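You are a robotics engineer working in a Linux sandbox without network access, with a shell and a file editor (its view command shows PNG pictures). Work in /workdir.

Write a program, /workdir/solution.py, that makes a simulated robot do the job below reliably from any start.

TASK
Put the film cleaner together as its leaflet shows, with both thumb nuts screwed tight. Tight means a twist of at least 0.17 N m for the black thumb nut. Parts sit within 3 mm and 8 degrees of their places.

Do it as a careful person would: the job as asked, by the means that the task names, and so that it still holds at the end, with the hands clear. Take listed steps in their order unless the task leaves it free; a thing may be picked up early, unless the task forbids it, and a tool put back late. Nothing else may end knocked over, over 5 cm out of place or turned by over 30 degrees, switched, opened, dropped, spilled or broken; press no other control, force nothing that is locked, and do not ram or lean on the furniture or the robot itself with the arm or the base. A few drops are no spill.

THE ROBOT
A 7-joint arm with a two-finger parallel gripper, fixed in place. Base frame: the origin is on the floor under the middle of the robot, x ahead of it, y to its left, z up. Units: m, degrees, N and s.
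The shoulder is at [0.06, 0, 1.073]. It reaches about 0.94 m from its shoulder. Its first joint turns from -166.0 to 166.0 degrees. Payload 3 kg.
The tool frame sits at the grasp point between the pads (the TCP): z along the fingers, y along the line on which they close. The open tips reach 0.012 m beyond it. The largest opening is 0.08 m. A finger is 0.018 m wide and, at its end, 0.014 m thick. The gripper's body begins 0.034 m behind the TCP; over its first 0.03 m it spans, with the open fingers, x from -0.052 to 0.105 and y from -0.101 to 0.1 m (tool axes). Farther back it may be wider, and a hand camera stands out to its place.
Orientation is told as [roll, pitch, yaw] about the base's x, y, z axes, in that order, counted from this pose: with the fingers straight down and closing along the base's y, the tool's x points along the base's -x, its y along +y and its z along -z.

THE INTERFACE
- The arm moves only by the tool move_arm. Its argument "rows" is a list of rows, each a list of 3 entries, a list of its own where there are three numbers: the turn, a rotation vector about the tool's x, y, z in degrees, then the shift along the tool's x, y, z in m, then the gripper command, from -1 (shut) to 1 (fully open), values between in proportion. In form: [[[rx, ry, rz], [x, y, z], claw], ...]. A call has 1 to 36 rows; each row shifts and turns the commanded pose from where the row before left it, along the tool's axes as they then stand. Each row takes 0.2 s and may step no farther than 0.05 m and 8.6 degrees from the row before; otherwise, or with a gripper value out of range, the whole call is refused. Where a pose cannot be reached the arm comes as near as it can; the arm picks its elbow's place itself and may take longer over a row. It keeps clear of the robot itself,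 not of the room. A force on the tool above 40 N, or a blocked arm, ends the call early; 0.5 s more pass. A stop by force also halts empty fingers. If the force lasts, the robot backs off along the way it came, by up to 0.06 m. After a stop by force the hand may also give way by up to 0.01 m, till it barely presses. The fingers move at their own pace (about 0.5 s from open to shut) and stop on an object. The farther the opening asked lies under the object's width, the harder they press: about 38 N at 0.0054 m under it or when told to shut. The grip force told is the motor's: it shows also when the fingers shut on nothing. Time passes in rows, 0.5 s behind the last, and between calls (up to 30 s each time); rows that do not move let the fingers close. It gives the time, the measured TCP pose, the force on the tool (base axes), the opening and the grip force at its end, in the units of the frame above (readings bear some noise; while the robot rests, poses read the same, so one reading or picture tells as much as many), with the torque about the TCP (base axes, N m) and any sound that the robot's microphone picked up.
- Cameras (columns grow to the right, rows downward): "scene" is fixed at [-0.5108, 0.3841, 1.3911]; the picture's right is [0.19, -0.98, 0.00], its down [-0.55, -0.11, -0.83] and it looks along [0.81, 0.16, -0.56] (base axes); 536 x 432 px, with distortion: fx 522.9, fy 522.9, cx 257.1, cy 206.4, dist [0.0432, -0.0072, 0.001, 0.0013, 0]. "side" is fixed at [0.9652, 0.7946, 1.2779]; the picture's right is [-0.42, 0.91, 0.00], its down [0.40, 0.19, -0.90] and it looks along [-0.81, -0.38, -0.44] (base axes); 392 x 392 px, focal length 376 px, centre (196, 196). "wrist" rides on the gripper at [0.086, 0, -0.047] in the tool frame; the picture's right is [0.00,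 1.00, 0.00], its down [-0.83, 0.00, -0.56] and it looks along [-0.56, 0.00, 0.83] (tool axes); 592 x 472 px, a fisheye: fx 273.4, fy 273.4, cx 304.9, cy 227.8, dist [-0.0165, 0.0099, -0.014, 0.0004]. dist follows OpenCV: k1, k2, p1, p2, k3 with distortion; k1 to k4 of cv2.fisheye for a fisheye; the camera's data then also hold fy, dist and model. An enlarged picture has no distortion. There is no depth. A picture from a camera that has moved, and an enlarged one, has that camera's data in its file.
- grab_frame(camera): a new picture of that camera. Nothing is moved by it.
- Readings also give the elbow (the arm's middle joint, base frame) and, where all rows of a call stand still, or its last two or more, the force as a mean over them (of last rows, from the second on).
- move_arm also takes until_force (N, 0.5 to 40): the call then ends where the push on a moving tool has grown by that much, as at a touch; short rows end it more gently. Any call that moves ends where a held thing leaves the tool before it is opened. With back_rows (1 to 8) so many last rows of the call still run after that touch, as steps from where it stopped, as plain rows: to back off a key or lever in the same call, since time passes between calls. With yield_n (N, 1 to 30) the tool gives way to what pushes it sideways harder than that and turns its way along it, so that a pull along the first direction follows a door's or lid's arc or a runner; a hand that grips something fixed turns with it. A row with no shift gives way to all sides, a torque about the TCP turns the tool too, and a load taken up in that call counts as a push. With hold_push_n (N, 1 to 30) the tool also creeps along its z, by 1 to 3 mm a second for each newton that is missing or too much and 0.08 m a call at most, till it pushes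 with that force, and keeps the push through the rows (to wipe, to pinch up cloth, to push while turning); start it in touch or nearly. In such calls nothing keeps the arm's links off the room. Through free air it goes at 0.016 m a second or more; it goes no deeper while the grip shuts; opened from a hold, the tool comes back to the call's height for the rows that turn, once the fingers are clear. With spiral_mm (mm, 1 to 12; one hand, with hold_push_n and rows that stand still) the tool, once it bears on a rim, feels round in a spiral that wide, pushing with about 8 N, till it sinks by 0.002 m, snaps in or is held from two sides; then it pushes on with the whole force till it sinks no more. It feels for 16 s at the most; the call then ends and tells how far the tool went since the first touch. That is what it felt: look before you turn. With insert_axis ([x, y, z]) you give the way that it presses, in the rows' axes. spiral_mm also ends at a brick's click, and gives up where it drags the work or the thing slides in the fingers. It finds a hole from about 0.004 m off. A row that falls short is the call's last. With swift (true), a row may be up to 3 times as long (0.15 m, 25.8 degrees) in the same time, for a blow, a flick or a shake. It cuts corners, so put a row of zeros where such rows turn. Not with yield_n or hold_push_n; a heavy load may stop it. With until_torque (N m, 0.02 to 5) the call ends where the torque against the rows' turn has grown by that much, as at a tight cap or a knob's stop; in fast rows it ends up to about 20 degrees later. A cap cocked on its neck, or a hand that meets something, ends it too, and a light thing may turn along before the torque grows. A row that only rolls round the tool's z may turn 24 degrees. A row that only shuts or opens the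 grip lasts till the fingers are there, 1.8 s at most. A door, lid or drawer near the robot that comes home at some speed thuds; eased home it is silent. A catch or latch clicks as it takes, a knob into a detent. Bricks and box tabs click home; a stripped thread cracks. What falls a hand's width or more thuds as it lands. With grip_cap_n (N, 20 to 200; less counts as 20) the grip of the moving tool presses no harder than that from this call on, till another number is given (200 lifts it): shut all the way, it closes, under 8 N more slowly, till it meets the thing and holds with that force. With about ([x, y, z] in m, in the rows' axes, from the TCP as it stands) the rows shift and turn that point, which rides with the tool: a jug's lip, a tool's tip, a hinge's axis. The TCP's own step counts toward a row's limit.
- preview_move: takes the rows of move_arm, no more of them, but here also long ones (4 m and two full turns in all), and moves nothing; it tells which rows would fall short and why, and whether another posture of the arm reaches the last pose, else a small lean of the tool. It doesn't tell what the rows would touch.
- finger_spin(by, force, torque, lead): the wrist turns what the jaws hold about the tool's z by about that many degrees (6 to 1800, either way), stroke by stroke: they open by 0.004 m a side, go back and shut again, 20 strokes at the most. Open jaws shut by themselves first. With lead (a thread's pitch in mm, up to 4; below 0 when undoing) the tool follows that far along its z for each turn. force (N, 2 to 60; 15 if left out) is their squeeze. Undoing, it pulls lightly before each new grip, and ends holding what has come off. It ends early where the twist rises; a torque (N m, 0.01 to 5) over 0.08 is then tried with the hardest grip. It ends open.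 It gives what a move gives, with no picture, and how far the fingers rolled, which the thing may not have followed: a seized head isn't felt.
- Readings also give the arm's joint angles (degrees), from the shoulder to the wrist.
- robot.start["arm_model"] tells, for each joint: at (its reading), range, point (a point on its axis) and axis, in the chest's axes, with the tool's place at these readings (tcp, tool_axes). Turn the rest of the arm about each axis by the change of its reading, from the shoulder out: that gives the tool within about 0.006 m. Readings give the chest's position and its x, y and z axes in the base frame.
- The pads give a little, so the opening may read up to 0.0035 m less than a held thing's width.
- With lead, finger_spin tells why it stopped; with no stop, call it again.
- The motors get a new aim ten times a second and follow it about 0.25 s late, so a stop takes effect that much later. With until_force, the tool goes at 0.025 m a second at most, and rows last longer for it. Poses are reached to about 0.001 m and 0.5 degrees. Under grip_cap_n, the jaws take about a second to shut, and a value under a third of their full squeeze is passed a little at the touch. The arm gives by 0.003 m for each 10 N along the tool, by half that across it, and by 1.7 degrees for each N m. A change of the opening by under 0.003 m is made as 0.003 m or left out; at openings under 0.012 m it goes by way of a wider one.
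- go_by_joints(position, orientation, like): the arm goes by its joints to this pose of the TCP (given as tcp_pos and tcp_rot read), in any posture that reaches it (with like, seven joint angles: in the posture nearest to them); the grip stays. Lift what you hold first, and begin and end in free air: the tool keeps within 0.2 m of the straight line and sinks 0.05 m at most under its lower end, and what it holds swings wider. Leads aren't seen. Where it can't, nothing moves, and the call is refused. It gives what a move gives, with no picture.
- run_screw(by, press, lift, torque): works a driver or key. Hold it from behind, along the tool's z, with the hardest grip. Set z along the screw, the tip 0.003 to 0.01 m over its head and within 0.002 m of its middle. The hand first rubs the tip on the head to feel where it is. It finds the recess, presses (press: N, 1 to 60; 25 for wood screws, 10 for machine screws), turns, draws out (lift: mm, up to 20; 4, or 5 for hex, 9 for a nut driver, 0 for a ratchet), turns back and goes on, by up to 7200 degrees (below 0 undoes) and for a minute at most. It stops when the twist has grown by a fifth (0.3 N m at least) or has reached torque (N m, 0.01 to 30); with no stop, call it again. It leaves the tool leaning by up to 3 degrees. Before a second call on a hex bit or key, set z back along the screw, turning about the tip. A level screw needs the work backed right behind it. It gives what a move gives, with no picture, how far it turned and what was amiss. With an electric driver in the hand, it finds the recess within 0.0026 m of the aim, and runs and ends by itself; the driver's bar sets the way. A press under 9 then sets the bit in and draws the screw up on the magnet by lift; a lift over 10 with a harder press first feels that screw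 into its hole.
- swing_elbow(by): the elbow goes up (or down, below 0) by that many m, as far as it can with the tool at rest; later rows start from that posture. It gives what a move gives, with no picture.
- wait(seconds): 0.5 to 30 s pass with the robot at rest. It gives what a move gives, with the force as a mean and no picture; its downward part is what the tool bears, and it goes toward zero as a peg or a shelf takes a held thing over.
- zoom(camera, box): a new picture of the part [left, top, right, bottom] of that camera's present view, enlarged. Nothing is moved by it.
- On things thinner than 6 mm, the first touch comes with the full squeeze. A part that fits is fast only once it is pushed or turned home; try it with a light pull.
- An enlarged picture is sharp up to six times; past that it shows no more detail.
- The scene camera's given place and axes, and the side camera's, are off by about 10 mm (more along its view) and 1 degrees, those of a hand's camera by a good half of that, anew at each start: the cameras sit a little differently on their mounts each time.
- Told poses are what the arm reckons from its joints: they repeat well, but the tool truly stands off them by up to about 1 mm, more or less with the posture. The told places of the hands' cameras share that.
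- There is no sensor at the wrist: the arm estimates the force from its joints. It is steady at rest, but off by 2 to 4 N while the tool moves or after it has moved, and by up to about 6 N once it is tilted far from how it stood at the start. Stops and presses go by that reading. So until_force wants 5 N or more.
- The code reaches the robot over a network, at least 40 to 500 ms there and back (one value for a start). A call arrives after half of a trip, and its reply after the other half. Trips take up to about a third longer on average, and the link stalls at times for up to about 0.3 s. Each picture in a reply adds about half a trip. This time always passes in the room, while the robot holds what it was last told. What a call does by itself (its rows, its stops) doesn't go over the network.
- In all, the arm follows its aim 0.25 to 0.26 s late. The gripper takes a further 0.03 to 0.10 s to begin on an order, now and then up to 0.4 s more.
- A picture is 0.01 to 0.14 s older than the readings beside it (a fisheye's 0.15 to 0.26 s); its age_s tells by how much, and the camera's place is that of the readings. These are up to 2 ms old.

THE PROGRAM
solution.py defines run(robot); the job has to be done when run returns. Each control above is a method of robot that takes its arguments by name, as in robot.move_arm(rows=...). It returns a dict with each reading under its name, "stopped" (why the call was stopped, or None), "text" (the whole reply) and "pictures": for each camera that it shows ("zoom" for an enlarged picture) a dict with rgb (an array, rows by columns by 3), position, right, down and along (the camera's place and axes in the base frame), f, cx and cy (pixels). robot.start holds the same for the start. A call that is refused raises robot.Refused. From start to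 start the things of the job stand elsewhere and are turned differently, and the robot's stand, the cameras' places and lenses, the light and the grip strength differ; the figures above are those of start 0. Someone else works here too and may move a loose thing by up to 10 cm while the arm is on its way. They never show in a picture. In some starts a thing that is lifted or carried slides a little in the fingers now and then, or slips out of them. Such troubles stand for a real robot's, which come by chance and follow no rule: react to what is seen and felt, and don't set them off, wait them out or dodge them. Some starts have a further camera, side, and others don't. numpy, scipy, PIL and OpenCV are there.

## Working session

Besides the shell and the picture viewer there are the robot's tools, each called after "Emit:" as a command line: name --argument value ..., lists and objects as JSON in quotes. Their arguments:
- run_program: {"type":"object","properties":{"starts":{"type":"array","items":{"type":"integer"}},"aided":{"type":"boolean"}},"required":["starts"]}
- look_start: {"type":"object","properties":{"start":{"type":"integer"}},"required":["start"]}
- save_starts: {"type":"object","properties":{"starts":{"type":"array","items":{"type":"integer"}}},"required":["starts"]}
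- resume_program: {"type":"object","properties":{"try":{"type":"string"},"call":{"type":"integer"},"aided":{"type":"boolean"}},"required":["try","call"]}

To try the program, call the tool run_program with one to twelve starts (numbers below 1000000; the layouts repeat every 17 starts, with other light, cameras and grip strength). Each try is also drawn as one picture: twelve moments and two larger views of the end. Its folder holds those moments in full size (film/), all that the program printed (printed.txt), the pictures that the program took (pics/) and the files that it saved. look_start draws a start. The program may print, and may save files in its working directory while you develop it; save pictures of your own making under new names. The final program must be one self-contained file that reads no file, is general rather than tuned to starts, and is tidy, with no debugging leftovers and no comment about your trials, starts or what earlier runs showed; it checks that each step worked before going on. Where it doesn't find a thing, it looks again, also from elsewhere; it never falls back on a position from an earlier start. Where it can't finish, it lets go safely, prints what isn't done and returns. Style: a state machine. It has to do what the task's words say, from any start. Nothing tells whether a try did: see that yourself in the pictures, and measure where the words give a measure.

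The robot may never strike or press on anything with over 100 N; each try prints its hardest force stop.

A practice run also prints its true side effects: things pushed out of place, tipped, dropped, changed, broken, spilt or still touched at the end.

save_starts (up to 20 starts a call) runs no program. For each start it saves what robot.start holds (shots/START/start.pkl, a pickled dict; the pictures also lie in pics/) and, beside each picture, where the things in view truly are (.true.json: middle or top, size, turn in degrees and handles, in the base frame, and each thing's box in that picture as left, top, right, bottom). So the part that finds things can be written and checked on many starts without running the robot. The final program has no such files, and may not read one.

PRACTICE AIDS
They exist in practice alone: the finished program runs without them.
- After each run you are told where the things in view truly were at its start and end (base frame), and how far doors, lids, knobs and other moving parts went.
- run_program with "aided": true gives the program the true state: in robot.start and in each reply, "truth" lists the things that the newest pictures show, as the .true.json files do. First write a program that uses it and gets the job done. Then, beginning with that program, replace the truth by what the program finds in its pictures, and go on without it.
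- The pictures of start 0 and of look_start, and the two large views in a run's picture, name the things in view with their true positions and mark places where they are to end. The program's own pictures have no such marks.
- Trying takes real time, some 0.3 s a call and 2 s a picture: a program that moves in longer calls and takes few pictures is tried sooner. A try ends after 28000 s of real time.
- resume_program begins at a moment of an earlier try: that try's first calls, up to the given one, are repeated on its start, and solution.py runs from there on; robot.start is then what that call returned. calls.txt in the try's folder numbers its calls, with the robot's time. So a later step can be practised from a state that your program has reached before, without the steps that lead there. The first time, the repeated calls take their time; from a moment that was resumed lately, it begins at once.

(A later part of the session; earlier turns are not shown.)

```bash
cd /workdir; cat src/a_geom.py src/b_models.py
```

```text
"""Assembles the film cleaner: four rolls, two pressure blocks, the bridge and two thumb nuts.

Everything is found with the cameras. Shapes are matched to picture edges, grasps are planned
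against a model of the hand and the bench, and a state machine checks every step.
Lengths are in metres, angles in degrees, poses are 4 x 4 matrices.
"""
import contextlib
import enum
import functools
import itertools
from collections import namedtuple

import cv2
import numpy as np
from scipy.spatial import ConvexHull, cKDTree
from scipy.spatial.transform import Rotation

X, Y, Z = np.eye(3)
FINGERS_DOWN = np.diag([-1.0, 1.0, -1.0, 1.0])


# ---------------------------------------------------------------- poses

def shift(x=0.0, y=0.0, z=0.0):
    pose = np.eye(4)
    pose[:3, 3] = x, y, z
    return pose


def turn(axis, degrees):
    pose = np.eye(4)
    pose[:3, :3] = cv2.Rodrigues(np.radians(degrees) * np.asarray(axis, float))[0]
    return pose


def twist(six):
    """The pose of a shift and a rotation vector (radians)."""
    pose = shift(*six[:3])
    pose[:3, :3] = cv2.Rodrigues(np.asarray(six[3:], float))[0]
    return pose


def inverse(pose):
    back = np.eye(4)
    back[:3, :3] = pose[:3, :3].T
    back[:3, 3] = -pose[:3, :3].T @ pose[:3, 3]
    return back


def apply(pose, points):
    return np.asarray(points, float) @ pose[:3, :3].T + pose[:3, 3]


def unit(vectors):
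    vectors = np.asarray(vectors, float)
    return vectors / (np.linalg.norm(vectors, axis=-1, keepdims=True) + 1e-12)


def rotation_between(a, b):
    """The rotation vector (degrees, in a's axes) that turns pose a into pose b."""
    return np.degrees(Rotation.from_matrix(a[:3, :3].T @ b[:3, :3]).as_rotvec())


def angle_between(a, b):
    return float(np.degrees(np.arccos(np.clip((np.sum(a[:3, :3] * b[:3, :3]) - 1) / 2, -1, 1))))


def distance(a, b):
    return float(np.linalg.norm(a[:3, 3] - b[:3, 3]))


def slant(direction):
    """How far a direction is from straight up."""
    return float(np.degrees(np.arccos(np.clip(direction[2], -1, 1))))


def heading(vector):
    return float(np.degrees(np.arctan2(vector[1], vector[0])))


def wrapped(degrees, period=360.0):
    return (degrees + period / 2) % period - period / 2


def upright(position, yaw):
    return shift(*position) @ turn(Z, yaw)


def downward(position, yaw):
    return upright(position, yaw) @ FINGERS_DOWN


# ---------------------------------------------------------------- shapes

class Solid:
    """A convex body. A hollow one marks a hole's mouth; a steel one lacks its part's colour."""

    def __init__(self, corners, drawn=True, hollow=False, steel=False):
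        self.corners = np.asarray(corners, float)
        self.drawn, self.hollow, self.steel = drawn, hollow, steel
        hull = ConvexHull(self.corners)
        _, first, face = np.unique(hull.equations.round(5) + 0.0, axis=0,
                                   return_index=True, return_inverse=True)
        self.planes = hull.equations[first]
        self.triangles = self.corners[hull.simplices]
        self.edges = []
        for i, neighbours in enumerate(hull.neighbors):
            for k, j in enumerate(neighbours):
                a, b = self.planes[face[i]], self.planes[face[j]]
                if i < j and a[:3] @ b[:3] < 0.9999:
                    self.edges.append((*np.delete(self.triangles[i], k, axis=0), a, b))


def corners(xs, ys, zs):
    return list(itertools.product(xs, ys, zs))


def grid(xs, ys, step, zs):
    return np.stack(np.meshgrid(np.arange(*xs, step), np.arange(*ys, step), zs), -1).reshape(-1, 3)


def both(half):
    return -half, half


def box(xs, ys, zs, drawn=True):
    return Solid(corners(xs, ys, zs), drawn)


def ring(radius, height, sides, centre=(0.0, 0.0)):
    angles = np.arange(sides) * 2 * np.pi / sides
    return np.c_[centre[0] + radius * np.cos(angles), centre[1] + radius * np.sin(angles),
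                 np.full(sides, height)]


def post(profile, centre=(0.0, 0.0), sides=24, **looks):
    """A round body about z from (radius, height) pairs."""
    return Solid(np.vstack([ring(r, z, sides, centre) for r, z in profile]), **looks)


def mouth(radius, height, centre=(0.0, 0.0), **looks):
    return post([(radius, height - 1e-4), (radius, height + 1e-4)], centre, 16, hollow=True, **looks)


def rod(radius, xs, sides=32, steel=False):
    """A cylinder along x."""
    return Solid(np.vstack([ring(radius, x, sides) for x in xs])[:, [2, 0, 1]], steel=steel)


class Shape:
    """Several solids, with points along their edges and all over their skin."""

    def __init__(self, solids, spacing=0.002):
        self.solids, self.spacing = solids, spacing
        self.corners = np.vstack([s.corners for s in solids])
        self.low, self.high = self.corners.min(axis=0), self.corners.max(axis=0)
        self.planes = np.vstack([s.planes for s in solids])
        self.first_plane = np.cumsum([0] + [len(s.planes) for s in solids[:-1]])
        rows = []
        for solid in solids:
            for a, b, left, right in solid.edges if solid.drawn else []:
                count = max(1, round(np.linalg.norm(b - a) / spacing))
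                rows += [np.r_[a + (b - a) * (k + 0.5) / count, unit(b - a), left, right,
                               -1 if solid.hollow else 1, solid.steel] for k in range(count)]
        rows = np.reshape(rows, (-1, 16))
        self.points, self.tangents, self.left, self.right, self.sense, self.steel = np.split(
            rows, [3, 6, 10, 14, 15], axis=1)
        self.sharp = np.sum(self.left[:, :3] * self.right[:, :3], axis=1) < 0.84

    def hull(self):
        return self.corners[ConvexHull(self.corners).vertices]

    def skin(self):
        points = []
        for a, b, c in np.vstack([s.triangles for s in self.solids]):
            n = int(np.linalg.norm([b - a, c - a, c - b], axis=1).max() / self.spacing) + 1
            i, j = np.triu_indices(n + 1)
            points.append(a + np.outer(i / n, b - a) + np.outer(1 - j / n, c - a))
        points = np.vstack(points)
        return points[np.unique(np.round(points / (2 * self.spacing)), axis=0, return_index=True)[1]]

    def hides(self, eye, points, swell=-0.0002):
        """Which points the shape hides from the eye (all in the shape's frame)."""
        rays = points - eye + 1e-12
        near, far = (self.low - swell - eye) / rays, (self.high + swell - eye) / rays
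        hit = np.minimum(near, far).max(axis=1, initial=0.0) < np.maximum(near, far).min(axis=1, initial=1.0)
        if hit.any():
            slope = rays[hit] @ self.planes[:, :3].T
            slope[np.abs(slope) < 1e-12] = 1e-12
            crossing = (swell - self.planes[:, :3] @ eye - self.planes[:, 3]) / slope
            enter = np.maximum.reduceat(np.where(slope < 0, crossing, 0.0), self.first_plane, axis=1)
            leave = np.minimum.reduceat(np.where(slope > 0, crossing, 1.0), self.first_plane, axis=1)
            hit[hit] = np.any(np.maximum(enter, 0.0) < np.minimum(leave, 1.0), axis=1)
        return hit

    def depth(self, points):
        """How far the points lie outside the shape (a lower bound; below zero inside)."""
        heights = points @ self.planes[:, :3].T + self.planes[:, 3]
        return np.maximum.reduceat(heights, self.first_plane, axis=1).min(axis=1)

    def outline(self, eye):
        """Edge points seen from the eye, their tangents, outward normals on the rim, and which are steel."""
        left = self.left[:, :3] @ eye + self.left[:, 3] > 0
        right = self.right[:, :3] @ eye + self.right[:, 3] > 0
        rim = left ^ right
        seen = np.flatnonzero(rim | (self.sharp & left))
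        seen = seen[~self.hides(eye, self.points[seen])]
        outward = unit(self.left[seen, :3] + self.right[seen, :3]) * (rim[:, None] * self.sense)[seen]
        return self.points[seen], self.tangents[seen], outward, self.steel[seen, 0] > 0


# ---------------------------------------------------------------- the kit, the bench and the hand

BENCH_HEIGHT = 0.74
STUD_X, STUD_TOP, PILLAR_TOP = 0.088, 0.148, 0.130
UPRIGHT_X, UPRIGHT_TOP, SLOT_FLOOR, BASE_TOP = 0.062, 0.1155, 0.027, 0.010
PAD_MIDDLE = 0.0027


def frame_shape():
    """The frame, from the bench top under its middle; x runs from upright to upright."""
    solids = [box(both(0.104), both(0.0376), (0.0, BASE_TOP))]
    for end in (-1, 1):
        xs = (end * 0.057, end * 0.067)
        for side in (-1, 1):
            stem = corners(xs, (side * 0.00435, side * 0.024), (BASE_TOP, 0.1125))
            tip = corners((end * 0.059, end * 0.065), (side * 0.00635, side * 0.024), [UPRIGHT_TOP])
            solids.append(Solid(stem + tip))
        centre = (end * STUD_X, 0.0)
        solids += [box(xs, both(0.005), (BASE_TOP, SLOT_FLOOR), drawn=False),
                   post([(0.007, BASE_TOP), (0.007, PILLAR_TOP)], centre),
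                   post([(0.003, PILLAR_TOP), (0.003, STUD_TOP - 0.002), (0.002, STUD_TOP)], centre, 16)]
    return Shape(solids)


def roll_shape(radius):
    return Shape([rod(radius, both(0.050)), rod(0.0062, both(0.056), 16, steel=True),
                  rod(0.004, both(0.072), 16, steel=True)])


@functools.cache
def hand_shape(gap, margin=0.0, camera=True):
    """The gripper with its camera, in the tool frame; all but the fingers swell by the margin."""
    housing = [(0.072, -0.058), (0.090, -0.045), (0.108, -0.064), (0.089, -0.080)]
    boom = [(0.025, -0.099), (0.025, -0.087), (0.082, -0.074), (0.078, -0.062)]
    bodies = [corners(both(0.019), both(0.096), [-0.034]) + corners(both(0.021), both(0.101), [-0.044])
              + corners(both(0.024), (-0.098, 0.103), [-0.104]) + corners(both(0.008), [0.103], [-0.126])
              + corners(both(0.032), both(0.025), (-0.088, -0.100)),
              [*ring(0.046, -0.104, 12), *ring(0.046, -0.190, 12)] + corners(both(0.040), [-0.089], (-0.108, -0.150)),
              corners((-0.052, -0.025), both(0.018), (-0.043, -0.080)),
              [(x, y, z) for x, z in housing for y in both(0.013)],
              [(x, y, z) for x, z in boom for y in both(0.006)]]
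    swell = np.array(corners(*[both(margin)] * 3))
    solids = [Solid((np.array(body)[:, None] + swell).reshape(-1, 3), drawn=False)
              for body in (bodies if camera else bodies[:1])]
    for side in (-1, 1):
        def across(*ys):
            return [side * (gap / 2 + y) for y in ys]
        pad = (corners(both(0.009), across(0.0, 0.0145), (-0.0065, 0.009))
               + corners(both(0.0065), across(0.0, 0.0145), [0.0115]))
        shank = (corners(both(0.009), across(0.008, 0.016), [-0.0065])
                 + corners(both(0.0105), across(0.010, 0.027), (-0.024, -0.036)))
        solids += [Solid(pad, drawn=False), Solid(shank, drawn=False)]
    return Shape(solids)


FRAME = frame_shape()

# Ends of some edges on the finger at +y, with y counted from its pad's face.
FINGER_EDGES = np.array([[(8.90, 9.35, 8.56), (8.87, 9.44, -6.50)], [(10.4, 7.99, -6.39), (-6.86, 8.03, -6.31)],
                         [(6.31, 2.00, 11.09), (6.36, 9.05, 11.16)], [(8.88, 14.27, 8.35), (9.11, 14.26, -6.93)],
                         [(8.85, 16.11, -6.81), (11.16, 25.1, -23.71)], [(-8.77, 1.0, -5.81), (-8.83, 7.71, -5.95)]]) / 1000

# What is screwed to the bench beside the frame, in the frame's axes: tray, plate, racks.
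FITTINGS = Shape([box((0.143, 0.277), (-0.077, 0.108), (0.0, 0.004)),
                  box((0.143, 0.152), (-0.077, 0.108), (0.0, 0.024)),
                  box((0.268, 0.277), (-0.077, 0.108), (0.0, 0.024)),
                  box((0.310, 0.350), (0.010, 0.100), (0.0, 0.004)),
                  box((-0.257, -0.190), (-0.007, 0.168), (0.0, 0.050)),
                  box((-0.252, -0.221), (-0.165, -0.025), (0.0, 0.026))], 0.003)
BENCH_FRONT, CRATES_X = -0.215, 0.58

# The room that the other work on the bench takes up, in the frame's axes.
NEIGHBOURS = Shape([box((-0.45, -0.27), (-0.17, 0.19), (0.0, 0.06)),
                    Solid(corners((-0.55, -0.20), (0.20, 0.39), [0.0]) + corners((-0.55, -0.20), [0.39], [0.265]))], 0.006)

# The leaflet on its stand, from the middle of its lower edge.
LEAFLET_SLOPE = np.array([0.0, 0.190, 0.265])
LEAFLET = Shape([Solid(corners(both(0.210), (0.0, 0.193), [0.0])
                       + corners(both(0.210), LEAFLET_SLOPE[1:2], LEAFLET_SLOPE[2:]))], 0.004)

# A way to pinch a part: the axis along which the jaws close, and the pads' middle on the part.
Pinch = namedtuple("Pinch", "axis width spot cost")
# A way for a part to lie on the bench: how it is turned, a rank that grows with the work of getting
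# it the right way up, how far off it may be set down (degrees), and the yaws that look different.
Rest = namedtuple("Rest", "pose rank slack yaws")
HALF_ROUND, ALL_ROUND = range(0, 180, 30), range(0, 360, 30)


class Kind:
    """One sort of part. The core is a cloud of points within its coloured body."""

    def __init__(self, name, colour, count, shape, pinches, rests, symmetries):
        self.name, self.colour, self.count, self.shape = name, colour, count, shape
        self.pinches, self.rests, self.symmetries = pinches, rests, symmetries
        body = Shape(shape.solids[:1], 0.003)
        middle, half = (body.high + body.low) / 2, (body.high - body.low) / 2
        self.core = middle + (body.skin - middle) * (1 - 0.0025 / half)


def roll_kind(colour, radius):
    places = [(along, 2 * radius) for along in (0.0, 0.012, 0.021, 0.032, 0.043)] + [(0.066, 0.008)]
    pinches = [Pinch(turn(X, lean)[:3, 1], width, along * X + turn(X, lean)[:3, 2] * high,
                     0.02 * abs(lean) + 700 * along ** 2 + 200 * high)
               for lean in (0, -5, 5, -10, 10, -14, 14) for reach, width in places
               for along in {reach, -reach} for high in (0.0, 0.003, 0.0055)]
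    symmetries = [turn(Z, yaw) @ turn(X, lean) for yaw in (0, 180) for lean in range(-60, 61, 5)]
    return Kind(f"{colour} roll", colour, 2, roll_shape(radius), pinches,
                [Rest(np.eye(4), 0, 30, HALF_ROUND)], symmetries)


def small_pinches(shape, yaws, flats, heights):
    """Pinches all round a small part; square ones on its flats are much preferred."""
    pinches = []
    for yaw, lean in itertools.product(yaws, (0, -7, 7, -14, 14)):
        forward, axis, _ = (turn(Z, yaw) @ turn(X, lean))[:3, :3].T
        askew = 1.0 * (yaw % flats != 0) + 0.12 * abs(lean)
        spots = itertools.product([0.0], heights[:2]) if askew else \
            itertools.product((0.0, -0.005, 0.005, -0.009, 0.009), heights)
        pinches += [Pinch(axis, np.ptp(shape.corners @ axis), aside * forward + high * Z,
                          askew + 150 * abs(aside) + 100 * abs(high - heights[0])) for aside, high in spots]
    return pinches


def block_kind():
    shape = Shape([box(both(0.0085), both(0.011), (0.0, 0.012)),
                   box((0.0055, 0.0085), both(0.011), (-0.006, 0.0)),
                   box((-0.0085, -0.0055), both(0.011), (-0.006, 0.0)),
                   box(both(0.004), both(0.004), (-0.012, 0.0))])
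    pinches = small_pinches(shape, range(0, 180, 15), 90, (0.010, 0.013, 0.006, 0.0))
    rests = [Rest(np.eye(4), 0, 0, HALF_ROUND), Rest(turn(X, 180), 3, None, HALF_ROUND)]
    for sign, yaws in ((1, ALL_ROUND), (-1, ())):
        rests += [Rest(turn(Y, sign * 90), 1, 20, yaws), Rest(turn(X, sign * 40.6), 1, 0, yaws),
                  Rest(turn(X, sign * 90), 2, 20, yaws)]
    return Kind("pressure block", "red", 2, shape, pinches, rests, [turn(Z, 0), turn(Z, 180)])


def bridge_kind():
    shape = Shape([box(both(0.099), both(0.013), both(0.004))]
                  + [mouth(0.0035, z, (x, 0.0)) for x in both(STUD_X) for z in both(0.004)])
    places = [along for reach in (0.015, 0.03, 0.05, 0.07, 0.091) for along in both(reach)]
    pinches = [Pinch(Y, 0.026, np.array([along, 0.0, high]), 400 * along ** 2 + 200 * (high - 0.006))
               for along in places for high in (0.006, 0.008)]
    pinches += [Pinch(turn(X, lean)[:3, 2], 0.008, np.array([along, aside, 0.0]), 1 + 400 * along ** 2)
                for along in places for aside in both(0.007) for lean in (0, -10, 10)]
    return Kind("bridge", "yellow", 1, shape, pinches, [Rest(np.eye(4), 0, 68, HALF_ROUND)],
                [turn(Z, 0), turn(Z, 180)])


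def nut_kind():
    shape = Shape([post([(0.012, -0.0025), (0.012, 0.0075)], sides=12),
                   post([(0.007, -0.0075), (0.007, -0.0025)], sides=12)]
                  + [mouth(0.0033, z, steel=True) for z in both(0.0075)])
    pinches = small_pinches(shape, range(15, 180, 30), 15, (0.006, 0.009, 0.002, -0.003))
    rests = [Rest(np.eye(4), 0, 20, (0, 10, 20)), Rest(turn(X, 180), 3, None, (0, 10, 20))]
    for yaw in range(15, 360, 30):
        yaws = ALL_ROUND if yaw == 15 else ()
        rests += [Rest(turn(X, 90) @ turn(Z, yaw), 2, 9, yaws), Rest(turn(X, 46) @ turn(Z, yaw), 1, None, yaws)]
    return Kind("thumb nut", "black", 2, shape, pinches, rests,
                [turn(Z, yaw) for yaw in range(0, 360, 30)])


WHITE_ROLL, BLUE_ROLL = roll_kind("white", 0.013), roll_kind("blue", 0.011)
BLOCK, BRIDGE, NUT = block_kind(), bridge_kind(), nut_kind()
ROLLS, SMALL = (BLUE_ROLL, WHITE_ROLL), (BLOCK, NUT)
KINDS = (*ROLLS, BRIDGE, *SMALL)

Part = namedtuple("Part", "kind pose")

# The leaflet's steps: each part with its place on the frame.
STEPS = [Part(WHITE_ROLL, shift(z=0.031)), Part(BLUE_ROLL, shift(z=0.055)),
         Part(BLUE_ROLL, shift(z=0.077)), Part(WHITE_ROLL, shift(z=0.101)),
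         Part(BLOCK, shift(-UPRIGHT_X, 0.0, 0.117)), Part(BLOCK, shift(UPRIGHT_X, 0.0, 0.117)),
         Part(BRIDGE, shift(z=PILLAR_TOP + 0.004)),
         Part(NUT, shift(-STUD_X, 0.0, 0.1455)), Part(NUT, shift(STUD_X, 0.0, 0.1455))]
```

```bash
cd /workdir; cat src/c_view.py src/d0_fit.py
```

```text
# ---------------------------------------------------------------- pictures

def ramp(values, start, end):
    return np.clip((values - start) / (end - start), 0, 1)


def band(values, a, b, c, d):
    return np.minimum(ramp(values, a, b), ramp(values, d, c))


def told_pose(picture):
    pose = shift(*picture["position"])
    pose[:3, :3] = Rotation.from_matrix(np.c_[picture["right"], picture["down"], picture["along"]]).as_matrix()
    return pose


class View:
    """One picture. For the hand's camera, the carrier is the tool's pose when it was taken."""

    def __init__(self, picture, camera=None, gap=0.0):
        self.f, self.centre = picture["f"], np.array([picture["cx"], picture["cy"]]) - 0.5
        self.lens, self.dist = picture.get("model"), picture.get("dist")
        self.camera, self.gap = camera, gap
        self.carrier = told_pose(picture) @ inverse(camera.told_mount if camera else np.eye(4))
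        self.rgb = cv2.GaussianBlur(picture["rgb"].astype(np.float32), (0, 0), 0.8)
        self.size = np.array(self.rgb.shape[1::-1])
        self.members = {}

    @property
    def pose(self):
        return self.carrier @ self.camera.mount if self.camera else self.carrier

    @property
    def eye(self):
        return self.pose[:3, 3]

    def pixels(self, local):
        """Where points given in the camera's axes appear."""
        x, y, z = np.moveaxis(local, -1, 0)
        if self.lens == "fisheye":
            radius = np.hypot(x, y) + 1e-12
            angle = np.arctan2(radius, z)
            scale = angle * np.polyval([*self.dist[::-1], 1], angle ** 2) / radius
            scale = np.where(angle < 1.02, scale, 1e3)
            return np.stack([x * scale, y * scale], -1) * self.f + self.centre
        x, y = x / np.maximum(z, 1e-6), y / np.maximum(z, 1e-6)
        if self.lens is not None:
            k1, k2, p1, p2, k3 = self.dist
            r2 = np.minimum(x * x + y * y, 1.0)
            scale = np.polyval([k3, k2, k1, 1], r2)
            x, y = (x * scale + 2 * p1 * x * y + p2 * (r2 + 2 * x * x),
                    y * scale + 2 * p2 * x * y + p1 * (r2 + 2 * y * y))
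        return np.clip(np.stack([x, y], -1) * self.f + self.centre, -1e4, 1e4)

    def project(self, points):
        return self.pixels(apply(inverse(self.pose), points))

    def covers(self, pixels, margin=2):
        return np.all((pixels > margin) & (pixels < self.size - 1 - margin), axis=-1)

    def sample(self, image, pixels):
        """Values of an image at a table of pixels."""
        return cv2.remap(image, pixels.astype(np.float32), None, cv2.INTER_LINEAR,
                         borderMode=cv2.BORDER_REPLICATE)

    def lookup(self, image, pixels):
        """Values of an image at a list of pixels."""
        columns, rows = np.moveaxis(np.clip(np.round(pixels), 0, self.size - 1).astype(int), -1, 0)
        return image[rows, columns]

    def tones(self):
        """Each pixel's tint and lightness, as logarithms over those of the bare bench."""
        log = np.log(self.rgb + 8)
        light = log.mean(axis=2)
        tint = log - light[..., None]
        if self.camera is None or self.camera.bench is None:
            grey = (np.abs(tint).max(axis=2) < 0.2) & (self.rgb.min(axis=2) > 30)
            return tint - np.median(tint[grey], axis=0), light - np.median(light[grey])
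        tint -= self.camera.bench_tint
        pixels = self.project(self.camera.bench)
        pixels = pixels[self.covers(pixels) & (np.abs(self.lookup(tint, pixels)).max(axis=1) < 0.03)]
        if len(pixels) < 30:
            return tint, light - np.median(light)
        across, down = np.moveaxis(np.indices(self.size).T - self.centre, -1, 0) / self.f
        basis = np.stack([np.ones_like(down), across, down, across ** 2 + down ** 2], -1)
        terms, levels = self.lookup(basis, pixels), self.lookup(light, pixels)
        shading = np.array([np.median(levels), 0.0, 0.0, 0.0])
        for width in (0.3, 0.15, 0.1):
            weighted = terms.T / (1 + ((levels - terms @ shading) / width) ** 2) ** 2 / len(levels)
            shading = np.linalg.solve(weighted @ terms + np.diag([0, 0.005, 0.005, 0.005]), weighted @ levels)
        return tint, light - (basis @ shading).astype(np.float32)

    def member(self, colour):
        """How well each pixel fits a colour, from 0 to 1."""
        if colour not in self.members:
            tint, light = self.tones
            red, green, blue = np.moveaxis(tint, -1, 0)
            warmth = cv2.GaussianBlur(red - blue, (0, 0), 1.0)
            self.members[colour] = {
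                "blue": lambda: ramp(blue - red, 0.5, 0.8),
                "red": lambda: ramp(red - green, 0.35, 0.7) * ramp(green - blue, 0.7, 0.45),
                "yellow": lambda: ramp(green - blue, 0.35, 0.75) * ramp(red - green, 0.55, 0.4),
                "white": lambda: band(warmth, 0.03, 0.055, 0.09, 0.115) * ramp(light, -0.35, -0.05),
                "black": lambda: ramp(light, -0.25, -0.7) * band(warmth, -0.18, -0.1, 0.1, 0.18),
                "paper": lambda: ramp(warmth, 0.02, 0.05) * ramp(light, 0.0, 0.2),
                "slate": lambda: band(blue - red, 0.1, 0.25, 0.6, 0.85) * band(green - red, 0.03, 0.1, 0.4, 0.6),
            }[colour]().astype(np.float32)
        return self.members[colour]


class Sight:
    """Where a picture would be taken from."""

    def __init__(self, tool, mount, gap):
        self.carrier, self.eye, self.gap = tool, apply(tool, mount[:3, 3]), gap


def hider(things):
    """A test for which points the hand, or one of these things, hides in a view."""
    def hidden(view, points):
        blocked = np.zeros(len(points), bool)
        hand = [(hand_shape(round(view.gap, 3), 0.001, camera=False), view.carrier)]
        for shape, pose in hand + things:
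            back = inverse(pose)
            blocked |= shape.hides(apply(back, view.eye), apply(back, points))
        return blocked
    return hidden

# ---------------------------------------------------------------- matching shapes to edges

class Trace:
    """The edge points of a shape as they should appear in one view."""

    def __init__(self, view, shape, in_camera, hidden=None):
        self.view = view
        points, tangents, outward, steel = shape.outline(inverse(in_camera)[:3, 3])
        local = apply(in_camera, points)
        keep = view.covers(view.pixels(local), 4) & (local[:, 2] > 0.01)
        if hidden is not None and keep.any():
            keep[keep] = ~hidden(view, apply(view.pose, local[keep]))
        self.points, local = points[keep], local[keep]
        self.pixels = view.pixels(local)
        along = view.pixels(apply(in_camera, self.points + 1e-3 * tangents[keep])) - self.pixels
        out = view.pixels(apply(in_camera, self.points + 1e-3 * outward[keep])) - self.pixels
        self.along = unit(along)
        self.normals = self.along[:, ::-1] * [1, -1]
        self.normals *= np.where(np.sum(out * self.normals, axis=1) < 0, -1, 1)[:, None]
        self.rim, self.steel = outward[keep].any(axis=1), steel[keep]
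        self.scale = view.f / np.linalg.norm(local, axis=1)
        self.length = np.minimum(np.linalg.norm(along, axis=1) * 1e3 / self.scale, 1.0)

    def profile(self, image, offsets):
        """The image across each edge point, at these offsets in pixels."""
        across = self.pixels[:, None] + offsets[..., None] * self.normals[:, None]
        return sum(self.view.sample(image, across + k * self.along[:, None]) for k in (-1, 0, 1)) / 3

    def search(self, reach, colour=None):
        """The offset to the likeliest edge within reach, and how clear that edge is (0 to 1)."""
        span = np.maximum(reach * self.scale, 2.0)
        steps = np.linspace(-1.4, 1.4, 29)
        offsets = span[:, None] * steps
        half = np.maximum(0.1 * span, 0.7)[:, None]
        step = self.profile(self.view.rgb, offsets + half) - self.profile(self.view.rgb, offsets - half)
        level = self.profile(self.view.rgb, offsets).mean(axis=(1, 2))[:, None] + 30
        strength = np.linalg.norm(step, axis=2) / level
        if colour is not None:
            member = self.view.member(colour)
            inside = self.profile(member, offsets - half - 1)
            drop = inside - self.profile(member, offsets + half + 1)
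            fitting = np.where(self.rim[:, None], np.clip(2 * drop, 0.05, 1), 0.5 * inside)
            strength *= np.where(self.steel[:, None], 0.25, fitting)
        middle = strength[:, 1:-1]
        peak = (middle >= strength[:, :-2]) & (middle >= strength[:, 2:])
        best = np.argmax(np.sqrt(middle) * peak * np.exp(-steps[1:-1] ** 2), axis=1) + 1
        rows = np.arange(len(best))
        before, top, after = (strength[rows, best + k] for k in (-1, 0, 1))
        fine = np.clip(0.5 * (before - after) / np.minimum(before - 2 * top + after, -1e-9), -1, 1)
        clear = np.clip((top - 0.02) / 0.08, 0, 1) * peak[rows, best - 1]
        return span * (steps[best] + 0.1 * fine), clear, span


def fit(sightings, spread, reaches, hidden=None, colour=None):
    """Finds the small changes that bring shapes onto the edges in their pictures.

    A sighting is (view, shape, place), where place(changes) is the shape's pose in the camera.
    The spread tells how large each change may be expected to be. Also returns which share of the
    coloured rim lies on an edge (of the whole outline, if no colour is given), and which of the rest.
    """
    spread = np.asarray(spread, float)
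    changes = np.zeros(len(spread))
    for reach in reaches:
        terms = []
        for view, shape, place in sightings:
            trace = Trace(view, shape, place(changes), hidden)
            if len(trace.points) < 5:
                continue
            offset, clear, span = trace.search(reach, colour)
            slopes = [np.sum((view.pixels(apply(place(changes + 1e-5 * e), trace.points))
                              - trace.pixels) * trace.normals, axis=1) / 1e-5 / span
                      for e in np.eye(len(spread))]
            main = (trace.rim & ~trace.steel) | (colour is None)
            terms.append(np.column_stack([offset / span, clear, trace.length, main, *slopes]))
        if not terms:
            return changes, 0.0, 0.0
        offset, clear, length, main, *slopes = np.vstack(terms).T
        slopes, step = np.array(slopes), np.zeros(len(spread))
        for width in (1.0, 0.6, 0.4, 0.3):
            weighted = slopes * clear * length / (1 + ((offset - step @ slopes) / width) ** 2) ** 2
            step = np.linalg.solve(weighted @ slopes.T + np.diag(spread ** -2.0),
                                   weighted @ offset - changes / spread ** 2)
        changes = changes + step
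    matched = clear * (np.abs(offset - step @ slopes) < 0.75)
    return changes, *(matched @ share / (share.sum() + 1e-9) for share in (length * main, length * (1 - main)))
```

```bash
cd /workdir; cat src/d1_find.py src/e_arm.py
```

```text
# ---------------------------------------------------------------- finding things

# A part as the pictures show it, and how well they bear it out (0 to 1).
Find = namedtuple("Find", "part score")
SURE = 0.45

# Where loose parts are sought, in the frame's axes: low over the bench, and all over the frame.
VOXELS = np.vstack([grid((-0.20, 0.46), (-0.25, 0.38), 0.004, np.arange(0.006, 0.04, 0.005)),
                    grid(both(0.13), both(0.09), 0.004, np.arange(0.041, 0.17, 0.005))])


def bodies(parts):
    return [(part.kind.shape, part.pose) for part in parts]


def spot_frame(view, middle, half, step, yaws):
    """The best place for the frame's base plate, by its colour, and how well it stands out."""
    ticks = np.arange(-half, half, step)
    xs, ys = np.meshgrid(middle[0] + ticks, middle[1] + ticks)
    pixels = view.project(np.stack([xs, ys, np.full_like(xs, BENCH_HEIGHT + BASE_TOP)], -1))
    slate = view.sample(view.member("slate"), pixels) * view.covers(pixels)
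    ticks = np.arange(-round(0.144 / step), round(0.144 / step) + 1) * step
    offsets = np.stack(np.meshgrid(ticks, ticks), -1)
    options = []
    for yaw in yaws:
        outside = np.max(np.abs(offsets @ turn(Z, yaw)[:2, :2]) - FRAME.high[:2], axis=2)
        plate, border = outside < 0, (outside > 0.002) & (outside < 0.025)
        response = cv2.filter2D(slate, -1, (plate / plate.sum() - border / border.sum()).astype(np.float32))
        best = np.unravel_index(response.argmax(), response.shape)
        options.append((response[best], upright([xs[best], ys[best], BENCH_HEIGHT], yaw)))
    return max(options, key=lambda option: option[0])


def find_leaflet(views, frame):
    """Where the leaflet stands, by the white margin along its lower edge and its sides."""
    along, up = np.linspace(-0.2, 0.2, 40), np.linspace(0.01, 0.1, 10)[:, None] * unit(LEAFLET_SLOPE)
    margin = np.vstack([np.outer(along, X) + 0.005 * unit(LEAFLET_SLOPE), up + 0.205 * X, up - 0.205 * X])
    beside = np.vstack([np.outer(along, X) - 0.005 * Y, up + 0.216 * X, up - 0.216 * X])

    def contrast(pose):
        total = 0.0
        for view in views:
            inner, outer = (view.project(apply(frame @ pose, points)) for points in (margin, beside))
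            paper = view.member("paper")
            total += np.sum((view.lookup(paper, inner) - view.lookup(paper, outer)) * view.covers(inner))
        return total / len(views) / len(margin)

    pose = shift(0.08, 0.22)
    for step in (0.004, 0.001):
        pose = max((pose @ shift(y=k * step) @ turn(Z, 400 * step * j)
                    for k in range(-22, 23) for j in range(-7, 8)), key=contrast)
        pose = max((pose @ shift(x=k * step) for k in range(-45, 46)), key=contrast)
    return frame @ pose, contrast(pose)


def align(views, shape, guess, hidden, reaches, spread, axes=None, colour=None):
    """Moves a shape from a guess to where the views show it.

    The spread gives the expected shifts (m) and turns (degrees) along the axes, the base's if none.
    """
    pivot = shift(*guess[:3, 3])
    if axes is not None:
        pivot[:3, :3] = axes[:3, :3]
    local = inverse(pivot) @ guess
    sightings = [(view, shape, lambda changes, seen=inverse(view.pose) @ pivot: seen @ twist(changes) @ local)
                 for view in views]
    changes, support, detail = fit(sightings, [*spread[:3], *np.radians(spread[3:])], reaches, hidden, colour)
    return pivot @ twist(changes) @ local, support, detail


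def filled(views, part, hidden):
    """How much of what should be seen of a part has its colour."""
    points = apply(part.pose, part.kind.core)
    values = []
    for view in views:
        pixels = view.project(points)
        pixels = pixels[view.covers(pixels) & ~hidden(view, points)]
        values.extend(view.lookup(view.member(part.kind.colour), pixels))
    return np.sum(values) / max(len(values), 0.2 * len(points))


def match(views, guess, hidden, reaches, spread=(0.01, 0.01, 0.01, 6, 6, 17), axes=None):
    """Finds a part near a guess. A roll keeps the guess's turn about its own axis."""
    kind = guess.kind
    pose, support, detail = align(views, kind.shape, guess.pose, hidden, reaches, spread, axes, kind.colour)
    if kind in ROLLS:
        pose[:3, 1] = unit(np.cross(guess.pose[:3, 2], pose[:3, 0]))
        pose[:3, 2] = np.cross(pose[:3, 0], pose[:3, 1])
    part = Part(kind, pose)
    return Find(part, (0.8 * support + 0.2 * detail) * filled(views, part, hidden))


def best_of(finds):
    return max(finds, key=lambda find: find.score)


def long_guesses(kind, cloud):
    """Poses of a roll or the bridge along the fullest line through a cloud, and its points."""
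    half, thick = kind.core[:, 0].max(), kind.shape.high[1] + 0.003
    ends = cloud[np.random.default_rng(0).integers(len(cloud), size=(150, 2))]
    middles, axes = ends.mean(axis=1), unit(ends[:, 1] - ends[:, 0])
    for _ in range(4):
        offsets = cloud - middles[:, None]
        along = np.einsum("ijk,ik->ij", offsets, axes)
        near = (np.abs(along) < half + 0.02) & (np.sum(offsets ** 2, axis=2) - along ** 2 < thick ** 2)
        near = near[np.argmax(near.sum(axis=1) * (np.abs(axes[:, 2]) < 0.9))]
        middles = cloud[near].mean(axis=0, keepdims=True)
        axes = np.linalg.svd(cloud[near] - middles, full_matrices=False)[2][:1]
    middle, axis = middles[0], axes[0]
    low, high = np.percentile((cloud[near] - middle) @ axis, [1, 99])
    places = [(low + high) / 2] + ([low + half, high - half] if abs(high - low - 2 * half) > 0.012 else [])
    rolls = (0, 45, 90, -45) if kind is BRIDGE and middle[2] > BENCH_HEIGHT + 0.011 else (0,)
    return [upright(middle + place * axis, heading(axis)) @ turn(Y, slant(axis) - 90) @ turn(X, roll)
            for place in places for roll in rolls], near


def small_guesses(kind, cloud, views):
    """Poses of a block or nut where a cloud is most like a blob, and the points there."""
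    contrast = 0.0
    for view in views:
        local, member = apply(inverse(view.pose), cloud)[:, None], view.member(kind.colour)
        inner, outer = (view.lookup(member, view.pixels(local + ring(radius, 0.0, 10))).mean(axis=1)
                        for radius in (0.005, 0.018))
        contrast += np.maximum(inner - outer, 0) ** 2 * view.covers(view.pixels(local[:, 0]))
    middle = cloud[np.argmax(contrast)]
    near = np.linalg.norm((cloud - middle) * [1, 1, 0.5], axis=1) < 0.016
    tips = [0] * 4 if kind is BLOCK else [90] * 4 + [0]
    return [upright(middle - 0.002 * Z, 45 * k) @ turn(X, tip) for k, tip in enumerate(tips)], near


def find_parts(views, frame, leaflet, seated):
    """The loose parts that the views agree on."""
    voxels = apply(frame, VOXELS)
    pixels = [view.project(voxels).astype(np.float32) for view in views]
    inside = np.array([view.covers(spots) for view, spots in zip(views, pixels)])
    found = []
    for kind in KINDS:
        alike = [part for part in seated if part.kind is kind]
        wanted = kind.count - len(alike)
        if not wanted:
            continue
        hidden = hider([(FRAME, frame), (FITTINGS, frame)] + bodies(seated + [find.part for find in found]))
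        before = hider([(LEAFLET, leaflet)] + bodies(alike))
        votes = inside * [view.lookup(view.member(kind.colour), spots) for view, spots in zip(views, pixels)]
        likely = np.flatnonzero(votes.sum(axis=0) > 1.2)
        cloud, votes = voxels[likely], votes[:, likely]
        seen = inside[:, likely] & [~hidden(view, cloud) & ~before(view, 2 * cloud - view.eye) for view in views]
        cloud = cloud[np.sum(votes * seen, axis=0) > np.maximum(1.2, 0.65 * seen.sum(axis=0))]
        finds = []
        for _ in range(wanted + (8 if kind is NUT else 3)):
            if len(cloud) < 8 or sum(find.score > 0.7 for find in finds) >= wanted:
                break
            guesses, near = small_guesses(kind, cloud, views) if kind in SMALL else long_guesses(kind, cloud)
            rough = best_of(match(views, Part(kind, pose), hidden, (0.008, 0.006, 0.004)) for pose in guesses)
            find = match(views, rough.part, hidden, (0.004, 0.003, 0.002))
            if find.score > SURE:
                near |= kind.shape.depth(apply(inverse(find.part.pose), cloud)) < 0.006
            cloud = cloud[~near]
            twins = [other for other in finds if distance(find.part.pose, other.part.pose) < 0.014]
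            finds = [other for other in finds if not any(other is twin for twin in twins)] + [best_of(twins + [find])]
        finds = [find for find in finds if find.score > 0.3
                 and all(distance(find.part.pose, part.pose) > 0.012 for part in alike)]
        found += sorted(finds, key=lambda find: -find.score)[:wanted]
    return [find.part for find in found]


def find_lie(views, part, hidden, floating):
    """Tries every way in which a block or nut can lie. Floating tells how far a pose is from rest."""
    kind = part.kind

    def judged(guess, reaches):
        find = match(views, guess, hidden, reaches, (0.006, 0.006, 0.006, 10, 10, 20))
        return Find(find.part, find.score - 30 * np.clip(floating(find.part) - 0.002, 0, 0.004))

    guesses = [Part(kind, upright(part.pose[:3, 3], yaw) @ rest.pose) for rest in kind.rests for yaw in rest.yaws]
    rough = sorted((judged(guess, (0.006, 0.004, 0.003, 0.002)) for guess in guesses), key=lambda find: -find.score)
    return best_of(judged(find.part, (0.002, 0.001, 0.001, 0.0007)) for find in rough[:8])


class FingerEdges:
    """Some sharp edges of the fingers, which tie the camera's mount to the tool."""

    def __init__(self, gap):
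        ends = np.vstack([(FINGER_EDGES + gap / 2 * Y) * [1, side, 1] for side in (-1, 1)])
        self.points = np.linspace(ends[:, 0], ends[:, 1], 14)[1:-1].reshape(-1, 3)
        self.tangents = np.tile(unit(ends[:, 1] - ends[:, 0]), (12, 1))

    def outline(self, eye):
        return self.points, self.tangents, np.zeros_like(self.points), np.zeros(len(self.points), bool)


class Camera:
    """The hand's camera. Its true mount and the tint of the bench are measured on the job."""

    def __init__(self, robot, arm):
        self.robot, self.arm = robot, arm
        picture = robot.start["pictures"]["wrist"]
        self.mount = self.told_mount = inverse(arm.pose) @ told_pose(picture)
        self.lens = View(picture, self)
        self.bench = self.bench_tint = None

    def wide(self):
        return View(self.robot.grab_frame(camera="wrist")["pictures"]["wrist"], self, self.arm.gap)

    def close(self, points, margin=0.012):
        """An enlarged picture of where these points are, as far as they are in view."""
        local = apply(inverse(self.arm.pose @ self.mount), points)
        pixels = self.lens.pixels(local[:, None] + ring(margin, 0.0, 8)).reshape(-1, 2)
        pixels = pixels[self.lens.covers(pixels)]
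        if len(pixels) < 8:
            return self.wide()
        middle = (pixels.min(axis=0) + pixels.max(axis=0)) / 2
        half = np.clip(np.ptp(pixels, axis=0).max() / 2, 40, 175)
        middle = np.clip(middle, half, self.lens.size - half)
        window = [int(edge) for edge in (*(middle - half), *(middle + half))]
        return View(self.robot.zoom(camera="wrist", box=window)["pictures"]["zoom"], self, self.arm.gap)

    def calibrate(self, frame, wides, closes, fingers):
        """Fits the mount and the frame's pose together. Returns that pose and its support."""
        mixed = wides[:2] + closes
        for views, weight, sink, reaches in ((wides, 0, 0.002, (12, 12, 8, 8, 6, 4, 4, 3, 2)),
                                             (mixed, 0, 0.005, (3, 2, 2, 1, 1, 0.7)),
                                             (mixed, 8, 0.003, (2, 1.5, 1, 1, 0.7))):
            def moved(changes, frame=frame):
                return frame @ twist([*changes[6:9], 0, 0, changes[9]])

            sightings = [(view, FRAME, lambda changes, view=view: inverse(view.pose @ twist(changes[:6])) @ moved(changes))
                         for view in views]
            sightings += [(fingers, FingerEdges(fingers.gap), lambda changes: inverse(self.mount @ twist(changes[:6])))] * weight
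            spread = [0.003] * 3 + [0.008] * 3 + [0.01, 0.01, sink, 0.03]
            changes, support, _ = fit(sightings, spread, np.array(reaches) / 1000)
            self.mount, frame = self.mount @ twist(changes[:6]), moved(changes)
        return frame, support

    def learn_bench(self, view, frame):
        self.bench = apply(frame, grid((-0.18, 0.40), (-0.20, 0.20), 0.005, [0.0]))
        pixels = view.project(self.bench)
        log = np.log(view.lookup(view.rgb, pixels[view.covers(pixels)]) + 8)
        self.bench_tint = np.median(log - log.mean(axis=1, keepdims=True), axis=0)

# ---------------------------------------------------------------- the arm

ARM_LENGTH, WRIST_BACK, WRIST_ASIDE = 0.719, 0.207, 0.088


class Setback(Exception):
    """A step did not work; the state machine decides what to do about it."""


class Arm:
    """Moves in base-frame poses, and keeps track of what was commanded."""

    def __init__(self, robot):
        self.robot = robot
        self.reading = robot.start
        self.aim = self.pose
        self.claw = 1.0
        model = robot.start["arm_model"]
        chest = shift(*robot.start["chest position"])
        chest[:3, :3] = np.transpose(robot.start["chest axes"])
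        self.joint_points = apply(chest, model["point"])
        self.joint_axes = unit(np.array(model["axis"]) @ chest[:3, :3].T)
        self.rest_angles = np.array(model["at"])
        self.limits = np.array(model["range"])
        self.rest_pose = self.pose
        self.shoulder = self.joint_points[0]

    @property
    def pose(self):
        pose = shift(*self.reading["tcp_pos"])
        pose[:3, :3] = Rotation.from_euler("xyz", self.reading["tcp_rot"], degrees=True).as_matrix()
        return pose @ FINGERS_DOWN

    @property
    def gap(self):
        return self.reading["finger_gap"]

    @property
    def force(self):
        return np.array(self.reading["wrist_force"])

    def forward(self, angles):
        """The tool's pose at these joint angles, its Jacobian, and where the joints are."""
        chain, points, axes = np.eye(4), [], []
        for point, axis, angle in zip(self.joint_points, self.joint_axes, angles - self.rest_angles):
            points.append(apply(chain, point))
            axes.append(chain[:3, :3] @ axis)
            link = turn(axis, angle)
            link[:3, 3] = point - link[:3, :3] @ point
            chain = chain @ link
        tool = chain @ self.rest_pose
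        return tool, np.c_[np.cross(axes, tool[:3, 3] - points), axes].T, points

    def split(self, pose):
        """A pose's lean (a rotation vector) and its yaw, unwrapped as the last joint has it."""
        axis = np.cross(-Z, pose[:3, 2])
        lean = unit(axis) * np.arccos(np.clip(-pose[2, 2], -1, 1))
        yaw = heading(-(twist([0, 0, 0, *-lean]) @ pose)[:3, 0])
        middle = heading(pose[:3, 3] - self.shoulder) - self.limits[6].mean()
        return lean, middle + wrapped(yaw - middle)

    def off_centre(self, pose):
        """How far the last joint is from the middle of its range at a pose."""
        return heading(pose[:3, 3] - self.shoulder) - self.limits[6].mean() - self.split(pose)[1]

    def beyond(self, pose):
        """A quick test for poses that are too far off for the outstretched arm."""
        x, y, z = apply(inverse(pose), self.shoulder)
        return np.hypot(z + WRIST_BACK, np.hypot(x, y) - WRIST_ASIDE) > ARM_LENGTH

    def comfortable(self, point):
        """The point at the same height and bearing that is at an easy distance."""
        return np.r_[self.shoulder[:2] + 0.55 * unit(point[:2] - self.shoulder[:2]), point[2]]

    def forearm(self, pose):
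        """Where the wrist and the elbow are at a pose, or None if it is not well within reach."""
        bearing = heading(pose[:3, 3] - self.shoulder)
        angles = np.array([bearing, 30.0, 0.0, 115.0, 0.0, 35.0, bearing - self.split(pose)[1]])
        ease = np.array([1.0, 1.0, 0.3, 1.0, 0.3, 1.0, 1.0])
        for _ in range(20):
            tool, jacobian, joints = self.forward(angles)
            error = np.r_[pose[:3, 3] - tool[:3, 3],
                          tool[:3, :3] @ np.radians(rotation_between(tool, pose))]
            if np.abs(error).max() < 1e-3:
                room = np.minimum(angles - self.limits[:, 0], self.limits[:, 1] - angles)
                stretched = angles[3] - self.limits[3, 0] < 25
                return None if stretched or np.any(room < [5, 5, 5, 3, 15, 8, 14]) else (joints[5], joints[3])
            step = ease * jacobian.T.dot(np.linalg.solve(jacobian * ease @ jacobian.T + 2e-5 * np.eye(6), error))
            angles = angles + np.degrees(step) / max(1.0, np.abs(step).max() / 0.5)
        return None

    def between(self, start, end, stride=0.04):
        """Poses from start to end, no more than one row apart."""
        (lean0, yaw0), (lean1, yaw1) = self.split(start), self.split(end)
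        angle = np.hypot(np.degrees(np.linalg.norm(lean1 - lean0)), yaw1 - yaw0)
        if angle_between(start, end) < 3.0:
            yaw1, angle = yaw0 + wrapped(yaw1 - yaw0), 0.0
        count = int(max(distance(start, end) / stride, angle / 7.0)) + 1
        return [twist([*(start[:3, 3] * (1 - s) + end[:3, 3] * s), *(lean0 * (1 - s) + lean1 * s)])
                @ downward(np.zeros(3), yaw0 * (1 - s) + yaw1 * s)
                for s in np.arange(1, count + 1) / count]

    def send(self, rows, **options):
        self.reading = self.robot.move_arm(rows=rows, **options)
        return self.reading["stopped"]

    def still(self, count=1):
        return [[[0.0, 0.0, 0.0], [0.0, 0.0, 0.0], self.claw]] * count

    def follow(self, goals, stride=0.04, **options):
        """Goes through the goals in straight lines. Returns why it stopped early, if it did."""
        poses = [self.aim]
        for goal in goals:
            if distance(poses[-1], goal) > 1e-4 or angle_between(poses[-1], goal) > 0.05:
                poses += self.between(poses[-1], goal, stride) + [goal]
        rows = [[rotation_between(a, b).tolist(), (inverse(a) @ b)[:3, 3].tolist(), self.claw]
                for a, b in itertools.pairwise(poses)]
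        for first in range(0, len(rows), 36):
            stopped = self.send(rows[first:first + 36], **options)
            self.aim = poses[min(first + 36, len(rows))]
            if stopped or distance(self.aim, self.pose) > 0.008 or angle_between(self.aim, self.pose) > 4:
                self.aim = self.pose
                return stopped or "it fell short"
        return None

    def go(self, *goals, stride=0.04, **options):
        stopped = self.follow(goals, stride, **options)
        if stopped:
            raise Setback(f"the arm stopped: {stopped}")

    def open_to(self, gap):
        self.claw = float(np.clip(gap / 0.04 - 1, -1, 1))
        self.send(self.still())

    def shut(self, force):
        self.claw = -1.0
        self.send(self.still(), grip_cap_n=force)
        self.send(self.still())
```

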